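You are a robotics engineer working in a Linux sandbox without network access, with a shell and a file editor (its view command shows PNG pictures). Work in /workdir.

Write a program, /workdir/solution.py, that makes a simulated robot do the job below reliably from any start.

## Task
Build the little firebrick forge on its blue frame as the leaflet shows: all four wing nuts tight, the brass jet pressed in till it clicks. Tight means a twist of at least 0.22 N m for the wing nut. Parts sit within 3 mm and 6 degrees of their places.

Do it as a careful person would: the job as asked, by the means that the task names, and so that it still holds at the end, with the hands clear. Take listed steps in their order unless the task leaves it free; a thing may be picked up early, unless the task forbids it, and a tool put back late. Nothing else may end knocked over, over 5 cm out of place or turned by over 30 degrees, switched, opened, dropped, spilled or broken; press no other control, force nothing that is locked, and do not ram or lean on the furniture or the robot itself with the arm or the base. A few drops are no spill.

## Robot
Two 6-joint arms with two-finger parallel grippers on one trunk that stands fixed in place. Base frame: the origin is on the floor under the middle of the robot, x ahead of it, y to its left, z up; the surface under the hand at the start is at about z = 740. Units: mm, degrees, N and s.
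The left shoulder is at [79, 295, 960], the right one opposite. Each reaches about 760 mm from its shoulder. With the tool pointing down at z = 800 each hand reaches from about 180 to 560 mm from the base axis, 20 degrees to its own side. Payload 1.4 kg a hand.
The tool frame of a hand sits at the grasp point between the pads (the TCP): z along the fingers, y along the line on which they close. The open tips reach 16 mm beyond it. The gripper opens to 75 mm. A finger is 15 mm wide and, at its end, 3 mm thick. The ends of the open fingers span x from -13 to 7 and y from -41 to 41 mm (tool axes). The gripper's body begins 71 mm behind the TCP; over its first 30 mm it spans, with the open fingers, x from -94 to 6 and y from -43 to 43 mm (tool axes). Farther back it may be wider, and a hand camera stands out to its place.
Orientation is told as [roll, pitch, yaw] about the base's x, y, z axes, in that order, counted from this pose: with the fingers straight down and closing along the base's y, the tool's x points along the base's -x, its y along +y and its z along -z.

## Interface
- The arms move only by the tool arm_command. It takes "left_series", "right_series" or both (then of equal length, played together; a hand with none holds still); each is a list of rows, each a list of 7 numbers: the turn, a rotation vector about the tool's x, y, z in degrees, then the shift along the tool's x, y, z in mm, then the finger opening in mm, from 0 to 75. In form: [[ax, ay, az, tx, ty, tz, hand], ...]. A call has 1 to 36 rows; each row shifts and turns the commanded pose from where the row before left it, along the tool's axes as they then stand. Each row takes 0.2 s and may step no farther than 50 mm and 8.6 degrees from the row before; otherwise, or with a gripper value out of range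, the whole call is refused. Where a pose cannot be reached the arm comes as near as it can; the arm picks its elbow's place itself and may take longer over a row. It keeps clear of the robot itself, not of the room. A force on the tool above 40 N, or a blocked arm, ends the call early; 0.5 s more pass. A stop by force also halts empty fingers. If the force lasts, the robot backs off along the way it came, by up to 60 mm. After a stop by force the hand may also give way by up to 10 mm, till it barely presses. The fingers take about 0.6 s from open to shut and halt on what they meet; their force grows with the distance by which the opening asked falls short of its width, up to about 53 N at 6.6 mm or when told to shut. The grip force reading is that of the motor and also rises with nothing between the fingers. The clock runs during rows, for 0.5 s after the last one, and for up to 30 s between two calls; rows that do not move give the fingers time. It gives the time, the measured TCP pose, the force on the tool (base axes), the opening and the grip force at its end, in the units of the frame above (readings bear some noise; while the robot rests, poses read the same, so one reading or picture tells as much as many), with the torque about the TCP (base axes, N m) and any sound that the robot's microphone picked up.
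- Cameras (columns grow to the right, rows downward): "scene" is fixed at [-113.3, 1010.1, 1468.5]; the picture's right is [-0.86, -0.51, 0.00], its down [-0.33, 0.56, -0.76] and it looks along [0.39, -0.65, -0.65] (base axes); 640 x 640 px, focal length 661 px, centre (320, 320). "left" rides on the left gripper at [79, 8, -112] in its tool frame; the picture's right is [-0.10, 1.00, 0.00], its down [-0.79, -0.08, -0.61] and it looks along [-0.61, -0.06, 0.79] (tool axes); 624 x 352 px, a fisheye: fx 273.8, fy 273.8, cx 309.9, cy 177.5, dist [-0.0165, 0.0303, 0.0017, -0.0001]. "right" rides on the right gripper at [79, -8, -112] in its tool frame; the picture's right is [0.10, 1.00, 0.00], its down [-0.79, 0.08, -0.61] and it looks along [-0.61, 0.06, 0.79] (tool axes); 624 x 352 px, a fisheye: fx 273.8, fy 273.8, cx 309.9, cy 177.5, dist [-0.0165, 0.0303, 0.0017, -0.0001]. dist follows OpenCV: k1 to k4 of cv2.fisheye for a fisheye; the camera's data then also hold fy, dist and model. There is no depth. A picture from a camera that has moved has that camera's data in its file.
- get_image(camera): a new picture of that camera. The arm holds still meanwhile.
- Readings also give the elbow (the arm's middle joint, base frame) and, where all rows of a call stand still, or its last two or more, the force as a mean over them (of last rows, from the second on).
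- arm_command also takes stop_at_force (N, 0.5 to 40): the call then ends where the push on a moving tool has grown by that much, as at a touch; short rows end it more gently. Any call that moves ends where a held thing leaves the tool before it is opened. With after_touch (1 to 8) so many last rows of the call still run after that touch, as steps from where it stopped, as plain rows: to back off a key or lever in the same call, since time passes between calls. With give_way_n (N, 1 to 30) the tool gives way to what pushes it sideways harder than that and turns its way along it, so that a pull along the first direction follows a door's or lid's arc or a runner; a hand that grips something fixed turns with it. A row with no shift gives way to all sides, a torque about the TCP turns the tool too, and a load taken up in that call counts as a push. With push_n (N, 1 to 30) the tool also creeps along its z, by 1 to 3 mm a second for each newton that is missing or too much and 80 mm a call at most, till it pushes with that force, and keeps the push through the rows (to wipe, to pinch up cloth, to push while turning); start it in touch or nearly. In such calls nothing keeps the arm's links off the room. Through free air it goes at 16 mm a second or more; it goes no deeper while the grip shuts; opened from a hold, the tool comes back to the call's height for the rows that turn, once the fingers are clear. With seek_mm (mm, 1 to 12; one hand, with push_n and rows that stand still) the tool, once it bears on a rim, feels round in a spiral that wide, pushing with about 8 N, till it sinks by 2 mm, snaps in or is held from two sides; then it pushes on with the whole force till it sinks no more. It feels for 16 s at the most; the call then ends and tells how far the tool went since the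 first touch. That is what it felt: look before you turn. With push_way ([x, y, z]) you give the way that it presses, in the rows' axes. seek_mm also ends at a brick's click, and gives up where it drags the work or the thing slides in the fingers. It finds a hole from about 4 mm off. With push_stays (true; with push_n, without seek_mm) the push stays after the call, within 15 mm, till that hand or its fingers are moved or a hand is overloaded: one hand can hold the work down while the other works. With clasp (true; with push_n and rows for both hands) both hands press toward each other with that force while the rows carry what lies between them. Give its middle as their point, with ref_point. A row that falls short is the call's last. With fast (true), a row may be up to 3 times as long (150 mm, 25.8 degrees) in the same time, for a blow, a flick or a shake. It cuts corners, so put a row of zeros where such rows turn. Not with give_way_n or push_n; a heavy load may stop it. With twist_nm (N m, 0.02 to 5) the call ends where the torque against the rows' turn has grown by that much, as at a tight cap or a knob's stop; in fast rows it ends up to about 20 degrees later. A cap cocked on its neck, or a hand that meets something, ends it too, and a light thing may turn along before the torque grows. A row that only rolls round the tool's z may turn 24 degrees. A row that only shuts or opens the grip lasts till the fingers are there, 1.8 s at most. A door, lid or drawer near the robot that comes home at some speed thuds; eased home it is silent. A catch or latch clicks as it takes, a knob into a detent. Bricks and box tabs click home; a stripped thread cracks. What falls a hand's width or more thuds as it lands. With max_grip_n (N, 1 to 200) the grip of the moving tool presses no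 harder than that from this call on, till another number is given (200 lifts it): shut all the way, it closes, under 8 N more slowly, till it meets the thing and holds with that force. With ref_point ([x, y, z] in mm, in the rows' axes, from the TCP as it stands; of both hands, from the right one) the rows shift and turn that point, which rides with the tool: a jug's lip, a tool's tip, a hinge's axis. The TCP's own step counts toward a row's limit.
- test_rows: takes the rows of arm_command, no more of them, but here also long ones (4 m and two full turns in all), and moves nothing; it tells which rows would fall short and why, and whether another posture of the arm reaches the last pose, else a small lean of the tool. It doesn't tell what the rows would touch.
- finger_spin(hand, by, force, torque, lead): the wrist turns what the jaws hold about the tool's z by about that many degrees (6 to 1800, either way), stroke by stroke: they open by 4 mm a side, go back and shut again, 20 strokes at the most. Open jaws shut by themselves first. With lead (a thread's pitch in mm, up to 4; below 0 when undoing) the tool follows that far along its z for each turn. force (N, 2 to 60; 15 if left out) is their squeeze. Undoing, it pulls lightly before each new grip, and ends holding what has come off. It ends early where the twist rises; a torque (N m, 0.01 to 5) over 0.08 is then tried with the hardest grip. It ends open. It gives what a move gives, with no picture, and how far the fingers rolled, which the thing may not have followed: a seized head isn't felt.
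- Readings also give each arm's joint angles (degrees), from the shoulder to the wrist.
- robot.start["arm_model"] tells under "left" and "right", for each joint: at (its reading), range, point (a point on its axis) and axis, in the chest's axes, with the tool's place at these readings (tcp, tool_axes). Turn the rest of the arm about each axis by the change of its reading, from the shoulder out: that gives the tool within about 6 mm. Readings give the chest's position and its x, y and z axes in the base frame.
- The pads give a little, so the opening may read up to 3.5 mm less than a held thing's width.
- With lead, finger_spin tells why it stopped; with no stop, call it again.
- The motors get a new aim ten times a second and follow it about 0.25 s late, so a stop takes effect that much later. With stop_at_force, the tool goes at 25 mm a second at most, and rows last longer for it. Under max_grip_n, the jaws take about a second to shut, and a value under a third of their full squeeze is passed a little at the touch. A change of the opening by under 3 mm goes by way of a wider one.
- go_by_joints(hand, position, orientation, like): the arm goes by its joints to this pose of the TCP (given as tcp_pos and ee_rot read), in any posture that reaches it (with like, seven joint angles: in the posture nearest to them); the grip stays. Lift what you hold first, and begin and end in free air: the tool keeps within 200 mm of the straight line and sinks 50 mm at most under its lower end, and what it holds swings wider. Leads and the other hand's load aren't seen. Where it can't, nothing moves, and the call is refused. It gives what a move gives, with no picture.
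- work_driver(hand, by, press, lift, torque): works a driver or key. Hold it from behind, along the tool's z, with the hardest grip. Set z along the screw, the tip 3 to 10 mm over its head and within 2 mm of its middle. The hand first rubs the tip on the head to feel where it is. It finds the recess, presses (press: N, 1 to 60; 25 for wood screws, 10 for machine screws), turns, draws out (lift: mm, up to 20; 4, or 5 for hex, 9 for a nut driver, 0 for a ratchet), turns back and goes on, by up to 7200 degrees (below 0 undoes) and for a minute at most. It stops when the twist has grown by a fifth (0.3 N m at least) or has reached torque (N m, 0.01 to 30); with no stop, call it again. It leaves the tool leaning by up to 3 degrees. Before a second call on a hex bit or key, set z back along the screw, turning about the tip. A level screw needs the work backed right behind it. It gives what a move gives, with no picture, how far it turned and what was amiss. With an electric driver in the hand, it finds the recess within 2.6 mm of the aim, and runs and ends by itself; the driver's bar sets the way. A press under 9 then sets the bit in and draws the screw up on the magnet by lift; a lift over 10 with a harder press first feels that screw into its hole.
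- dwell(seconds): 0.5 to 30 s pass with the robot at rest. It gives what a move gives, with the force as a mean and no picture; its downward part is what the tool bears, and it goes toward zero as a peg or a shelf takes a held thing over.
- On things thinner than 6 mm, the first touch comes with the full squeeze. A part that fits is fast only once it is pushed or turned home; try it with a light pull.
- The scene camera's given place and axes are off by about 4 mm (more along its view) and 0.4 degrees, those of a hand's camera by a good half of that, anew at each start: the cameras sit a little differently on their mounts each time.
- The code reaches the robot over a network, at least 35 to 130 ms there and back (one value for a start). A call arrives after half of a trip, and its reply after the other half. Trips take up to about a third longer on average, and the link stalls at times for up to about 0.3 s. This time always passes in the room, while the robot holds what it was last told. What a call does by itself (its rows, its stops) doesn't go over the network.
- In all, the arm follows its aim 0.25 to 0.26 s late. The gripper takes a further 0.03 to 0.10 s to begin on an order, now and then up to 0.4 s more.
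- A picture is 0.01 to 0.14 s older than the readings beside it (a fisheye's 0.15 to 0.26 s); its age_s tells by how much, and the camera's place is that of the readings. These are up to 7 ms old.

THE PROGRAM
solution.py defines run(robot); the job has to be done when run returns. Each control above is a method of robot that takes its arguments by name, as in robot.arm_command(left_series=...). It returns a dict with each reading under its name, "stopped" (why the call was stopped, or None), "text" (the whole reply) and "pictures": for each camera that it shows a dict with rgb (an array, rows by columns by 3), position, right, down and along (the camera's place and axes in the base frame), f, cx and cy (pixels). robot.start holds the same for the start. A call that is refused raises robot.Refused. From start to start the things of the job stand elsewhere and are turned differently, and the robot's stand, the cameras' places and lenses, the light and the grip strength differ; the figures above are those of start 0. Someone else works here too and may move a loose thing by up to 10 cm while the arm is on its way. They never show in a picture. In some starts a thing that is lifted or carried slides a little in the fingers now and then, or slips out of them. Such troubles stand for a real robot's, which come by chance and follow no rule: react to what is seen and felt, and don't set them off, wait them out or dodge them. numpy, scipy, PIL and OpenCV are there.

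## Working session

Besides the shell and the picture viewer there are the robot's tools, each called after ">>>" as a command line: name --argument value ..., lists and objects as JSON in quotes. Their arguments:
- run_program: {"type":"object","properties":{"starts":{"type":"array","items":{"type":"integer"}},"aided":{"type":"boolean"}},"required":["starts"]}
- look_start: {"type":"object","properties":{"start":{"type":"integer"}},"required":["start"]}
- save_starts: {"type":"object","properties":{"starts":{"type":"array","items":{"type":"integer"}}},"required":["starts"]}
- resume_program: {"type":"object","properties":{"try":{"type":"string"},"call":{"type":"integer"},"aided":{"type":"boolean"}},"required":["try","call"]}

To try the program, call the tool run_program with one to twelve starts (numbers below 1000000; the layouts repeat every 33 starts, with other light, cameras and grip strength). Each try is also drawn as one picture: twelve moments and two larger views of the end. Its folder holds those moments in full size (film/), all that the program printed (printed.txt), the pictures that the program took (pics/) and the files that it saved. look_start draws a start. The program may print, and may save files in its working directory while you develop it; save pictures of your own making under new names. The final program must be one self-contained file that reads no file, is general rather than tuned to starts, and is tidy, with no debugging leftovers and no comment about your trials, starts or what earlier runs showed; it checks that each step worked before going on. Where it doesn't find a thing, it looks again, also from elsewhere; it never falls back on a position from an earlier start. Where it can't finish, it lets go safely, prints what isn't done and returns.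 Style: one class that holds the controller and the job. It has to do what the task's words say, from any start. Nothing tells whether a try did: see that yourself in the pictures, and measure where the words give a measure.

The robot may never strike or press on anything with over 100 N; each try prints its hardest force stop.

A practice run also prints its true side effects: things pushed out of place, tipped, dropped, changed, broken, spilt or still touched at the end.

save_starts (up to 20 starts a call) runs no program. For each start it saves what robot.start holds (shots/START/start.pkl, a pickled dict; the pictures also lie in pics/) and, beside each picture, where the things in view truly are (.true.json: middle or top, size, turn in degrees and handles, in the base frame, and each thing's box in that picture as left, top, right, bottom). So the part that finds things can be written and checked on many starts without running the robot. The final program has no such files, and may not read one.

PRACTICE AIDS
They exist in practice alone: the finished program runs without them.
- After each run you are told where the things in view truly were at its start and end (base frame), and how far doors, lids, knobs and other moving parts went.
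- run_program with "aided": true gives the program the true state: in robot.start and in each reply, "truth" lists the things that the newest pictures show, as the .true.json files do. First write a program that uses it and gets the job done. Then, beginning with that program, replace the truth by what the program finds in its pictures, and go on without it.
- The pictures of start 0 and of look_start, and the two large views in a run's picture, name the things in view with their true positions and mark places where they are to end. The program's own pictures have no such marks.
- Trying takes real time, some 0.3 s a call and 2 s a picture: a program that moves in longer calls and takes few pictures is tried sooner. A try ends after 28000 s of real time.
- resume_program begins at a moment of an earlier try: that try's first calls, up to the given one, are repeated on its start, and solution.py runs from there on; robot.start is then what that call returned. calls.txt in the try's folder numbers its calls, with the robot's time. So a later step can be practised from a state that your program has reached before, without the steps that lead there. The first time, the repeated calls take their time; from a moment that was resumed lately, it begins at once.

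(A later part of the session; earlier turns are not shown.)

```bash
cd /workdir && wc -l src/*.py && ls dev
```

```text
  219 src/a_geom.py
  166 src/b_shapes.py
  151 src/c_parts.py
  205 src/d_pictures.py
  273 src/e_filter.py
  200 src/f_find.py
  220 src/g_move.py
  108 src/h_plan.py
  193 src/i_handle.py
  157 src/j_job.py
 1892 total
__pycache__
ed.py
ex.py
ex2.py
fake.py
harness.py
kin.py
lg.sh
lib.py
mk.py
ov.py
pfit.py
plot.py
refit.py
shapefit.py
sim.py
sims.sh
survey_rec.py
trk.py
view.py
vis0.py
x_a.py
x_b.py
x_fine.py
x_fric.py
x_lim.py
x_ramp.py
x_tw.py
```

```bash
cd /workdir && cat src/a_geom.py src/b_shapes.py src/c_parts.py
```

```text
"""Builds the firebrick forge with two soft arms and their hand cameras.

The arms' readings are off by several degrees, so one Kalman filter estimates the errors of both
arms together with the poses of all parts, by fitting the parts' edges in every picture.
Lengths are in mm and joint angles in degrees; a pose is a 4 x 4 matrix.
"""
import itertools
from types import SimpleNamespace

import cv2
import numpy as np

cv2.setNumThreads(1)

HANDS = ('left', 'right')
EX, EY, EZ = np.eye(3)
DEG = np.pi / 180
Record = type('Record', (SimpleNamespace,), dict(__eq__=object.__eq__, __hash__=object.__hash__))


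# ---------------------------------------------------------------- poses

def norm(v):
    return np.sqrt((np.asarray(v) ** 2).sum(-1))


def unit(v):
    return v / (norm(v)[..., None] + 1e-12)


def wrap(angle, period=360):
    return (angle + period / 2) % period - period / 2


def shift(x=0., y=0., z=0.):
    T = np.tile(np.eye(4), np.broadcast(x, y, z).shape + (1, 1))
    T[..., 0, 3], T[..., 1, 3], T[..., 2, 3] = x, y, z
    return T


def turn(axis, angle):
    """Turn by angle (one or many) about the axis 'x', 'y' or 'z'."""
    i = ('xyz'.index(axis) + 1) % 3
    j = (i + 1) % 3
    c, s = np.cos(np.radians(angle)), np.sin(np.radians(angle))
    T = np.tile(np.eye(4), np.shape(angle) + (1, 1))
    T[..., i, i], T[..., i, j], T[..., j, i], T[..., j, j] = c, -s, s, c
    return T


def inverse(T):
    out = np.array(T)
    out[..., :3, :3] = np.swapaxes(T[..., :3, :3], -1, -2)
    out[..., :3, 3] = -(out[..., :3, :3] @ T[..., :3, 3:])[..., 0]
    return out


def apply(T, points):
    """The points as moved by one pose, or by each of a stack of poses."""
    if T.ndim == 2:
        return points @ T[:3, :3].T + T[:3, 3]
    return points @ np.swapaxes(T[..., :3, :3], -1, -2) + T[..., None, :3, 3]


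def motion(step):
    """The pose given by a shift and a rotation vector in radians."""
    T = shift(*step[:3])
    T[:3, :3] = cv2.Rodrigues(np.array(step[3:], float))[0]
    return T


def step_between(A, B):
    """Shift and rotation vector, in A's axes, that lead from pose A to pose B."""
    D = inverse(A) @ B
    return np.r_[D[:3, 3], cv2.Rodrigues(D[:3, :3])[0].ravel()]


def skew(v):
    return np.array([[0, -v[2], v[1]], [v[2], 0, -v[0]], [-v[1], v[0], 0]])


def adjoint(T):
    """Carries a small motion from T's own axes into the axes that T is given in."""
    A = np.zeros((6, 6))
    A[:3, :3] = A[3:, 3:] = T[:3, :3]
    A[:3, 3:] = skew(T[:3, 3]) @ T[:3, :3]
    return A


def heading(T):
    return np.degrees(np.arctan2(T[1, 0] - T[0, 1], T[0, 0] + T[1, 1]))


def lean(T):
    return np.degrees(np.arccos(np.clip(T[2, 2], -1, 1)))


def line(A, B, pace=10.):
    """Poses on the straight way from A (left out) to B, at most pace apart."""
    step = step_between(A, B)
    n = int(max(norm(step[:3]), 250 * norm(step[3:])) / pace) + 1
    return np.array([A @ motion(step * k / n) for k in range(1, n + 1)])


def course(*corners):
    """Shifts along a way that leads from nought through these corners."""
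    corners = shift(*np.transpose([(0, 0, 0), *corners]))
    return np.vstack([corners[:1], *(line(A, B, 14.) for A, B in zip(corners, corners[1:]))])


# ---------------------------------------------------------------- the arms

DOWN = np.diag([-1., 1., -1., 1.])
SHOULDER, UPPER_ARM, FOREARM, WRIST_LINK = 20., 264., (245., 60.), 74.
WRIST_TO_TCP = shift(-44., 0, -166.3) @ DOWN
JOINT_LOW = np.array([-100., -60., 8., -81., -81., -116.])
JOINT_HIGH = np.array([100., 118., 175., 82., 81., 116.])
STIFFNESS = np.array([80., 80., 80., 40., 10., 10.]) * DEG      # N m per degree
FRICTION = np.array([.25, .9, .4, .3, .35, .35])                # degrees that a moving joint trails


def link_poses(base, q):
    q = np.moveaxis(np.asarray(q, float), -1, 0)
    links = [shift(*base) @ turn('z', q[0])]
    for link in (shift(SHOULDER) @ turn('y', q[1]),
                 shift(z=UPPER_ARM) @ turn('y', q[2] - 90),
                 shift(FOREARM[0], 0, FOREARM[1]) @ turn('y', q[3] - 90),
                 shift(z=-WRIST_LINK) @ turn('x', q[4]),
                 turn('z', q[5])):
        links.append(links[-1] @ link)
    return links


def forward(base, q, joints=False):
    """Tool poses at the joint angles q; with joints, also a point on each axis and the axes."""
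    links = link_poses(base, q)
    tool = links[-1] @ WRIST_TO_TCP
    if not joints:
        return tool
    points = np.stack([T[..., :3, 3] for T in links], -2)
    axes = np.stack([T[..., :3, k] for T, k in zip(links, (2, 1, 1, 1, 0, 2))], -2)
    return tool, points, axes


def backward(base, T):
    """Joint angles for tool poses, and by how many degrees they keep off the nearest limit."""
    W = T @ inverse(WRIST_TO_TCP)
    x, y, z = np.moveaxis(W[..., :3, 3] - base, -1, 0)
    bearing = np.degrees(np.arctan2(y, x))
    M = turn('z', -bearing) @ W
    pitch = np.arctan2(M[..., 0, 2], M[..., 2, 2])
    out = np.hypot(x, y) - SHOULDER + WRIST_LINK * np.sin(pitch)
    up = z + WRIST_LINK * np.cos(pitch)
    forearm = np.hypot(*FOREARM)
    cos_bend = (out ** 2 + up ** 2 - UPPER_ARM ** 2 - forearm ** 2) / (2 * UPPER_ARM * forearm)
    bend = np.arccos(np.clip(cos_bend, -1, 1))
    inner = np.arctan2(forearm * np.sin(bend), UPPER_ARM + forearm * np.cos(bend))
    shoulder = np.degrees(np.arctan2(out, up) - inner)
    elbow = np.degrees(bend + np.arctan2(FOREARM[1], FOREARM[0]))
    q = np.stack([bearing, shoulder, elbow, np.degrees(pitch) + 180 - shoulder - elbow,
                  -np.degrees(np.arcsin(np.clip(M[..., 1, 2], -1, 1))),
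                  np.degrees(np.arctan2(M[..., 1, 0], M[..., 1, 1]))], -1)
    spare = np.minimum(q - JOINT_LOW, JOINT_HIGH - q).min(-1)
    return q, np.minimum(spare, (np.degrees(bend) - 12) / 2)


def jacobian(base, q):
    """Motion of the tool, in its own axes, for one degree at each joint."""
    T, points, axes = forward(base, q, joints=True)
    R = T[:3, :3]
    return np.vstack([(np.cross(axes, T[:3, 3] - points) @ R).T, (axes @ R).T]) * DEG


def joint_torques(base, q, point, force):
    """Torques in N m that a force at a point puts on the joints."""
    _, points, axes = forward(base, q, joints=True)
    return (np.cross(point - points, force) * axes).sum(1) / 1000


def own_weight_torques(base, q):
    T, points, axes = forward(base, q, joints=True)
    masses = ((1.3, points[1:3].mean(0)), (1., points[2:4].mean(0)),
              (.45, points[4] + 40 * axes[4]), (.4, points[5] + 35 * T[:3, 2]),
              (.6, points[5] + 75 * T[:3, 2]))
    torques = np.zeros(6)
    for n, (mass, centre) in enumerate(masses, 2):
        arm = centre - points[:n]
        torques[:n] += mass * 9.81e-3 * (arm[:, 0] * axes[:n, 1] - arm[:, 1] * axes[:n, 0])
    return torques


def tool_pose(base, bearing, reach, z, tilt=0., roll=0.):
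    """A tool pose told from the arm's first axis; tilt leans the fingers outward."""
    return (shift(base[0], base[1], z) @ turn('z', bearing) @ shift(reach)
            @ turn('y', -tilt) @ turn('z', roll) @ DOWN)


def eased(path, pace, least=2, swing=8.2):
    """Joint angles for each row on a way through the path, with a soft start and end."""
    poses = forward((0, 0, 0), path)
    steps = np.array([step_between(A, B) for A, B in zip(poses, poses[1:])])
    costs = np.r_[0, np.cumsum(np.maximum(norm(steps[:, :3]) / pace,
                                          norm(steps[:, 3:]) / DEG / min(pace / 2, swing)) + 1e-9)]
    for rows in itertools.count(least):
        speeds = np.minimum(np.minimum(np.arange(rows), np.arange(rows)[::-1]) * .35 + .2, 1)
        if speeds.sum() > costs[-1]:
            marks = np.cumsum(speeds) / speeds.sum() * costs[-1]
            return np.array([np.interp(marks, costs, angles) for angles in np.transpose(path)]).T


def cheapest_way(costs):
    """The nodes on the cheapest way from node 0 to node 1, or None."""
    left = np.where(np.arange(len(costs)) == 1, 0, np.inf)
    for _ in range(5):
        left = np.minimum(left, (costs + left).min(1))
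    way = [0]
    while way[-1] != 1 and left[0] < np.inf:
        way.append(int((costs[way[-1]] + left).argmin()))
    return way if len(way) > 1 else None


# ---------------------------------------------------------------- shapes
# A solid is a row: round or not, z from, z to, then middle x, y and half sizes x, y at both ends.

def block(x, y, z, top=None):
    """A box over the ranges x, y and z; top gives other x and y ranges for its end at z[1]."""
    ends = [[(a[0] + a[1]) / 2, (b[0] + b[1]) / 2, abs(a[1] - a[0]) / 2, abs(b[1] - b[0]) / 2]
            for a, b in ((x, y), top or (x, y))]
    return [[0, *z, *ends[0], *ends[1]]]


def cuboid(length, width, height):
    return block((-length / 2, length / 2), (-width / 2, width / 2), (0, height))


def lathe(*profile, x=0., y=0.):
    """A turned body; the profile lists (radius, z)."""
    return [[1, z0, z1, x, y, r0, r0, x, y, r1, r1]
            for (r0, z0), (r1, z1) in zip(profile, profile[1:]) if z1 > z0]


def circle(radius, z, x=0., y=0.):
    a = np.linspace(0, 2 * np.pi, 41)
    return np.c_[x + radius * np.cos(a), y + radius * np.sin(a), np.full(len(a), z)]


def creases(solid):
    """The sharp edges of a solid, as lines through points."""
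    ends = ((solid[1], *solid[3:7]), (solid[2], *solid[7:11]))
    if solid[0]:
        return [circle(r, z, x, y) for z, x, y, r, _ in ends]
    corners = ((1, 1), (-1, 1), (-1, -1), (1, -1), (1, 1))
    rims = [np.array([(x + i * a, y + j * b, z) for i, j in corners]) for z, x, y, a, b in ends]
    return rims + [np.array(pair) for pair in zip(rims[0][:4], rims[1][:4])]


def beads(path, spacing):
    """Evenly spread points on a line, each with the piece of line that it stands for."""
    out = []
    for a, b in zip(path[:-1], path[1:]):
        n = max(int(norm(b - a) / spacing), 1)
        out.append(np.c_[a + (np.arange(n)[:, None] + .5) / n * (b - a),
                         np.tile((b - a) / n, (n, 1))])
    return np.vstack(out)


def shape(*pieces, marks=(), outline=None, spacing=1., **facts):
    """Pieces are (colour, solids); marks are further edges; outline replaces the solids' edges."""
    solids = np.array([solid for _, part in pieces for solid in part], float)
    colours = np.array([list(COLOURS).index(colour) for colour, part in pieces for _ in part])
    paths = [(colours[0], np.array(path, float)) for path in (outline or marks)]
    if not outline:
        paths += [(c, path) for c, solid in zip(colours, solids) for path in creases(solid)]
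    paths = {path.tobytes(): (c, beads(path, spacing)) for c, path in paths}.values()
    edges = np.vstack([np.c_[found, np.full(len(found), c)] for c, found in paths])
    corners = [np.vstack(creases(solid)) for solid in solids]
    middles = np.array([(c.min(0) + c.max(0)) / 2 for c in corners])
    low, high = np.vstack(corners).min(0), np.vstack(corners).max(0)
    wires = [path for solid in solids for path in creases(solid)]
    wires += [path for solid in solids if solid[0] for path in np.stack(creases(solid), 1)[::5]]
    return Record(solids=solids, colours=colours, edges=edges, middles=middles, low=low, high=high,
                  radii=np.array([norm(c - m).max() for c, m in zip(corners, middles)]),
                  centre=(low + high) / 2, radius=norm(high - low) / 2,
                  hull=thinned(np.vstack([beads(path, spacing)[:, :3] for path in wires]),
                               5 * spacing), **facts)


def thinned(points, spacing):
    """Some of the points, the outermost first, so that none is farther than spacing from them."""
    gap = norm(points - points.mean(0)) + 1e4
    chosen = []
    while gap.max() > spacing:
        chosen.append(points[gap.argmax()])
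        gap = np.minimum(gap, norm(points - chosen[-1]))
    return np.array(chosen)


def section(solids, z):
    """Middle and half sizes of the solids at the heights z."""
    part = np.clip((z - solids[..., 1]) / (solids[..., 2] - solids[..., 1]), 0, 1)[..., None]
    cut = solids[..., 3:7] + part * (solids[..., 7:] - solids[..., 3:7])
    return cut[..., :2], cut[..., 2:]


def distance(solids, points):
    """Distance of the points from the nearest of the solids, below zero inside."""
    nearest = np.inf
    for solid in solids:
        middle, half = section(solid, points[..., 2])
        off = np.abs(points[..., :2] - middle)
        if solid[0]:
            side = norm(off) - half[..., 0]
        else:
            side = norm(np.maximum(off - half, 0)) + np.minimum((off - half).max(-1), 0)
        end = np.maximum(solid[1] - points[..., 2], points[..., 2] - solid[2])
        nearest = np.minimum(nearest, np.hypot(np.maximum(side, 0), np.maximum(end, 0))
                             + np.minimum(np.maximum(side, end), 0))
    return nearest


def pierces(solids, a, b, grow):
    """Whether each stretch from a to b runs through its solid, grown by that much."""
    rise = b[:, 2] - a[:, 2] + 1e-9
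    cuts = np.sort([(solids[:, 1] - grow - a[:, 2]) / rise,
                    (solids[:, 2] + grow - a[:, 2]) / rise], 0).clip(0, 1)
    ends = a + cuts[..., None] * (b - a)
    middle, half = section(solids, ends[..., 2])
    off, half = ends[..., :2] - middle, half + grow[:, None]
    over = np.concatenate([off - half, -off - half], -1)
    crossing = over[0] / (over[0] - over[1] + 1e-9)
    in_box = (~(over > 0).all(0).any(1) & (np.where(over[0] > 0, crossing, 0).max(1)
                                           < np.where(over[1] > 0, crossing, 1).min(1)))
    way, widening = off[1] - off[0], half[1, :, 0] - half[0, :, 0]
    square = (way ** 2).sum(1) - widening ** 2
    slope = (way * off[0]).sum(1) - widening * half[0, :, 0]
    part = np.where(square > 1e-9, -slope / np.maximum(square, 1e-9), square + 2 * slope < 0)
    part = part.clip(0, 1)
    in_cone = norm(off[0] + part[:, None] * way) < half[0, :, 0] + part * widening
    return (cuts[0] < cuts[1]) & np.where(solids[:, 0] > 0, in_cone, in_box)


def hidden(points, bodies):
    """Which points lie behind any of the bodies (shape, pose, growth), seen from the origin."""
    out = np.zeros(len(points), bool)
    counts = [len(form.solids) for form, _, _ in bodies]
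    poses = np.repeat([T for _, T, _ in bodies], counts, 0)
    grow = np.repeat([g for _, _, g in bodies], counts)
    solids, middles, radii = (np.concatenate([getattr(form, name) for form, _, _ in bodies])
                              for name in ('solids', 'middles', 'radii'))
    middles = apply(poses, middles[:, None])[:, 0]
    along = (unit(points) @ middles.T).clip(0, None)
    ray, k = np.nonzero(((middles ** 2).sum(1) - along ** 2 < (radii + 2 * np.abs(grow)) ** 2)
                        & (along - radii < norm(points)[:, None]))
    back = inverse(poses)[k]
    ends = apply(back, points[ray, None])[:, 0]
    out[ray[pierces(solids[k], back[:, :3, 3], ends, grow[k])]] = True
    return out


def contours(form, eye):
    """The edges of a shape, with the outlines of its round solids as seen from the eye."""
    found = [form.edges]
    for (is_round, z0, z1, x, y, r0, *_, r1), colour in zip(form.solids, form.colours):
        if not is_round:
            continue
        cosine = (r0 + (r1 - r0) * (eye[2] - z0) / (z1 - z0)) / (norm(eye[:2] - (x, y)) + 1e-9)
        for side in (1, -1) if abs(cosine) < 1 else ():
            a = np.arctan2(eye[1] - y, eye[0] - x) + side * np.arccos(cosine)
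            ends = [(x + r * np.cos(a), y + r * np.sin(a), z) for r, z in ((r0, z0), (r1, z1))]
            points = beads(np.array(ends), 1.)
            found.append(np.c_[points, np.full(len(points), colour)])
    return np.vstack(found)


def gaps(form, poses, other, pose, far):
    """Distance between a shape at each of the poses and another shape, told up to far."""
    between = inverse(pose) @ poses
    out = np.full(len(poses), far)
    near = np.flatnonzero(distance(other.solids, apply(between, form.centre[None]))[:, 0]
                          < form.radius + far)
    if len(near):
        out[near] = np.minimum(
            distance(other.solids, apply(between[near], form.hull)).min(1),
            distance(form.solids, apply(inverse(between[near]), other.hull)).min(1))
    return np.minimum(out, far)


# ---------------------------------------------------------------- the parts

# A tone is brightness, redness and blueness: logarithms, taken against the table's wood.
# A colour is how common it is, how much it scatters, and its tones from shade to full light.
COLOURS = {
    'wood': (4, 1, [(-1, .02, 0), (0, 0, 0), (.3, -.01, 0)]),
    'pale': (1, 1, [(-.4, -.07, .06), (.1, -.09, .09), (.9, -.16, .18), (.6, -.19, .25)]),
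    'orange': (1, 1.1, [(-.7, .19, -.07), (-.3, .15, 0), (.3, .07, .07), (.75, .03, .11)]),
    'blue': (1, 2, [(-1.2, -.4, .45), (-.2, -.42, .48), (.3, -.42, .48)]),
    'grey': (1, 1.1, [(-.8, -.06, .13), (-.1, -.13, .24), (.3, -.17, .29), (.9, -.19, .3)]),
    'red': (1, 3, [(-1.8, .68, 0), (0, .56, .15)]),
    'brass': (1, 2.2, [(-1, .22, -.75), (-.45, .12, -.6), (0, .05, -.42), (.7, -.06, -.35)]),
    'teak': (2, 1, [(-.6, .11, -.1), (-.1, .07, -.04), (.2, .06, -.04)]),
    'black': (1, 1.5, [(-2, 0, .1), (-1.2, .02, .08), (-.75, -.08, .2)]),
}
TABLE_Z, TABLE_DEPTH, TABLE_LENGTH = 740., 710., 1310.
PLATE_TOP, STUD_TOP = 20., 164.
STUDS = [(x, y) for y in (55., -55.) for x in (82., -82.)]
WING = [(7, 0), (17.9, 12), (18.7, 14.6), (17.4, 17.1), (14.7, 17.8), (12.4, 16.5), (5.8, 9)]
WING_CUTS = np.array([(0, 5, 7), (9, 5.8, 15.2), (13, 9.3, 18.3), (17.1, 13.3, 17.4)])

# period: the turn after which a shape looks the same; heights: where its colour is looked for.
SHAPES = {
    'frame': shape(('blue', block((-95.2, 95.2), (-90.1, 90.1), (15.6, PLATE_TOP))
                    + block((76, 78.7), (-85.6, 85.6), (PLATE_TOP, 26.5))
                    + block((-78.7, -76), (-85.6, 85.6), (PLATE_TOP, 26.5))
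                    + block((-77.5, 77.5), (84.2, 86.6), (PLATE_TOP, 38.8))),
                   ('grey', [lathe((3.9, PLATE_TOP), (3.9, STUD_TOP), x=x, y=y)[0]
                             for x, y in STUDS]),
                   spacing=2., period=360, heights=(18, 35), weight=19),
    'leaflet': shape(('pale', block((-2.6, 154), (-211, 211), (0, 266.8), ((151.1, 154), (-211, 211)))),
                     outline=[[(0, -211.3, 4.7), (151, -211.3, 266.8), (151, 211.3, 266.8),
                               (0, 211.3, 4.7), (0, -211.3, 4.7)]], spacing=4., period=360),
    'flat': shape(('pale', cuboid(150.2, 55.3, 32)),
                  spacing=1.5, period=180, heights=(10, 30), weight=1.6),
    'bored': shape(('pale', cuboid(150.2, 55.4, 32)), marks=[circle(15.3, 32)],
                   spacing=1.5, period=180, heights=(10, 30), weight=1.5),
    'long': shape(('orange', cuboid(165, 38, 57)),
                  spacing=1.5, period=180, heights=(8, 54), weight=2.1),
    'short': shape(('orange', cuboid(70, 38, 56)),
                   spacing=1.5, period=180, heights=(8, 53), weight=.9),
    'bar': shape(('grey', cuboid(194.6, 24.7, 10)), marks=[circle(5, 10, 82), circle(5, 10, -82)],
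                 spacing=1.5, period=180, heights=(7,), weight=3.6),
    'bell': shape(('red', lathe((14.8, 0), (14.8, 21), (24.9, 36), (24.9, 50.2))),
                  marks=[circle(21.9, 50.2)], period=0, heights=(10, 46), weight=.5),
    'nozzle': shape(('grey', lathe((12.2, 0), (14.5, 2.5), (14.5, 23.6), (21, 23.6), (21, 27.7),
                                   (15.1, 27.7), (15.1, 46))),
                    outline=[circle(12.2, 0), circle(21, 23.6), circle(21, 27.7),
                             circle(15.1, 27.7), circle(15.1, 46), circle(11.6, 46)],
                    period=0, heights=(10, 26, 43), weight=1.),
    'pipe': shape(('black', lathe((10.5, 0), (10.5, 85))), marks=[circle(7.7, 85)],
                  period=0, heights=(8, 42, 77), weight=1.),
    'rest': shape(('teak', cuboid(110, 49.6, 12) + lathe((9, 12), (9, 28), x=-30)
                   + lathe((9, 12), (9, 28), x=30)), period=180, heights=(10,)),
    'jet': shape(('brass', lathe((2.7, 0), (2.7, 12.3), (7.7, 12.3), (7.7, 28.2),
                                 (3.3, 28.2), (3.3, 42.4))),
                 spacing=.7, period=0, heights=(6, 21, 38), weight=.3),
    'nut': shape(('grey', lathe((7.1, 0), (7.1, 9.1)) + [
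        block(s * a[1:], (-1.6, 1.6), (a[0], b[0]), top=(s * b[1:], (-1.6, 1.6)))[0]
        for s in (1, -1) for a, b in zip(WING_CUTS, WING_CUTS[1:])]),
        outline=[circle(7.1, 0), circle(7.1, 9.1), circle(4.1, 9.1)]
        + [[(s * x, y, z) for x, z in WING] for s in (1, -1) for y in (1.6, -1.6)],
        spacing=.7, period=180, heights=(7.5, 14.5), weight=.15),
}
COUNTS = {kind: {'flat': 5, 'long': 2, 'bar': 2, 'nut': 4}.get(kind, 1) for kind in SHAPES}


def place(kind, x, y, z, depth, *entry, gap=0.):
    """A place in the frame's axes. A part comes in by the corners of entry, the last one first,
    and goes depth deep between guides, onto a stud or into a socket. A brick is set down gap
    beside its place, to leave room for a finger, and is then pushed home."""
    return Record(kind=kind, pose=shift(x, y, z) @ turn('z', 90 * (kind == 'long')),
                  depth=depth, entry=np.array(entry or [(0, 0, depth + 18)]), gap=gap)


PLACES = [place('flat', 0, 55.3, 20, 7, (0, -3, 13), (0, -41, 15), gap=-1),
          place('flat', 0, 0, 20, 7, (0, -3, 14), (0, -3, 42), gap=-10.5),
          place('flat', 0, -55.3, 20, 7, (0, -3, 14), (0, -14, 42), gap=-10.5),
          place('long', 56, 0, 52, 0, (0, 0, 7), (-16, 0, 16)),
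          place('long', -56, 0, 52, 0, (0, 0, 7), (16, 0, 16), (20, 0, 66)),
          place('short', 0, 63.5, 52, 57), place('bored', 0, 0, 109, 0),
          place('flat', 0, 55.3, 109, 0, (0, 0, 9), (0, 30, 14), gap=10.5),
          place('flat', 0, -55.3, 109, 0, (0, 0, 9), (0, -30, 14), gap=-10.5),
          place('bar', 0, 55, 141, 23), place('bar', 0, -55, 141, 23),
          *[place('nut', x, y, 151, 13) for x, y in STUDS],
          place('nozzle', 0, 0, 117.3, 23.7), place('pipe', 0, 0, 143, 20),
          place('bell', 0, 0, 210, 18), place('jet', 0, 0, 247, 12.3)]
RESTS_ON = {'nozzle': 'bored', 'pipe': 'nozzle', 'bell': 'pipe', 'jet': 'bell'}
FORGE = shape(('blue', cuboid(200, 180, 170) + lathe((25, 170), (25, 290))), spacing=3.)

# Sections of a finger in the tool's axes: z, far x, near x, inner y, outer y.
FINGER = np.array([(-64, -94, 8, 2.8, 26), (-53, -94, 8, 2.8, 26), (-35.3, -54, 7.3, 2.8, 16.8),
                   (-12.3, -30.3, 6.8, .7, 7.7), (.7, -18, 6.5, -.1, 5.5), (16.5, -4.9, 6.2, 0, 2.9)])


def finger(side):
    cuts = FINGER * (1, 1, 1, side, side)
    solids = [block(a[1:3], a[3:], (a[0], b[0]), top=(b[1:3], b[3:]))[0]
              for a, b in zip(cuts, cuts[1:])]
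    z, far, near, inner, outer = cuts[2:].T
    return shape(('black', solids), outline=[[*zip(far, inner, z), (near[-1], 0, z[-1]),
                                              *np.c_[near, outer, z][::-1]]])


FINGERS = {side: finger(side) for side in (1, -1)}
PALM = shape(('black', block((-96, 12), (-45, 45), (-90, -62)) + lathe((30, -200), (30, -90), x=-44)),
             spacing=3.)
CAMERA_ARM = shape(('black', block((-16, 72), (-12, 12), (-127, -117))
                    + block((71, 99), (-19, 19), (-134, -106))), spacing=3.)
ARM_LINKS = [shape(('black', solids), spacing=10.) for solids in (
    lathe((45, -90), (45, 300)),
    block((-45, 280), (-40, 40), (-35, 100)),
    block((-35, 95), (-40, 40), (-110, 35)))]
CAMERA = {'left': motion([79.3, 7.6, -111.3, *np.radians([-28.44, -31.38, 91.78])]),
          'right': motion([79.3, -7.6, -111.3, *np.radians([-30.56, -27.72, 81.11])])}
TRUNK = shape(('black', block((-90, 160), (-468, 468), (817, 900)) + lathe((50, 892), (70, 1500), x=-20)
               + lathe((55, 892), (55, 1020), x=60, y=300) + lathe((55, 892), (55, 1020), x=60, y=-300)),
              spacing=30.)
SLAB = shape(('wood', block((-2e3, 2e3), (-2e3, 2e3), (-2e3, 0))), spacing=1e3)

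FINGERTIP = np.array([.6, 0, 16.5])


def holds(width, rise, heights, tilts, alongs=(0,), every=180):
    """Ways to hold a part: where the fingertips are on it, and how the hand leans."""
    height, tilt, along = np.array(list(itertools.product(heights, tilts, alongs)), float).T
    poses = (shift(along, 0, height + 5.6 * np.abs(np.sin(tilt * DEG))) @ turn('y', -tilt) @ DOWN
             @ shift(*-FINGERTIP))
    return Record(width=width, rise=rise, way=course(rise * EZ), poses=poses,
                  headings=turn('z', np.arange(0, 360, every)),
                  merits=-((tilt - 15) / 22) ** 2 - (along / 25) ** 2 - (height - heights[0]) / 4)


BRICK_TILTS, BRICK_SPOTS = range(-26, 65, 9), (-64, -48, -36, -24, -12, 0, 16, 32)
ROUND_TILTS = (0, 10, 20, 28, 36, 44, 52, 60, 68)
HOLDS = {
    'flat': holds(55, 30, (16, 22.5), BRICK_TILTS, BRICK_SPOTS),
    'bored': holds(55, 30, (16,), BRICK_TILTS, BRICK_SPOTS),
    'long': holds(38, 34, (35, 43), BRICK_TILTS, BRICK_SPOTS),
    'short': holds(38, 32, (36, 42), BRICK_TILTS, (-22, -11, 0, 12)),
    'bar': holds(24.7, 26, (3.2,), range(-16, 33, 8)),
    'nut': holds(14, 32, (2,), (-14, -6, 4, 14, 22, 30, 40)),
    'push': holds(0, 28, (17,), BRICK_TILTS),
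    'stud': holds(8, 46, (132,), ROUND_TILTS, every=20),
    'nozzle': holds(30, 32, (33.5,), ROUND_TILTS, every=20),
    'pipe': holds(21, 46, (55,), ROUND_TILTS, every=20),
    'bell': holds(49.8, 34, (33,), ROUND_TILTS, every=20),
    'jet': holds(15, 44, (16.5,), ROUND_TILTS, every=20),
}
```

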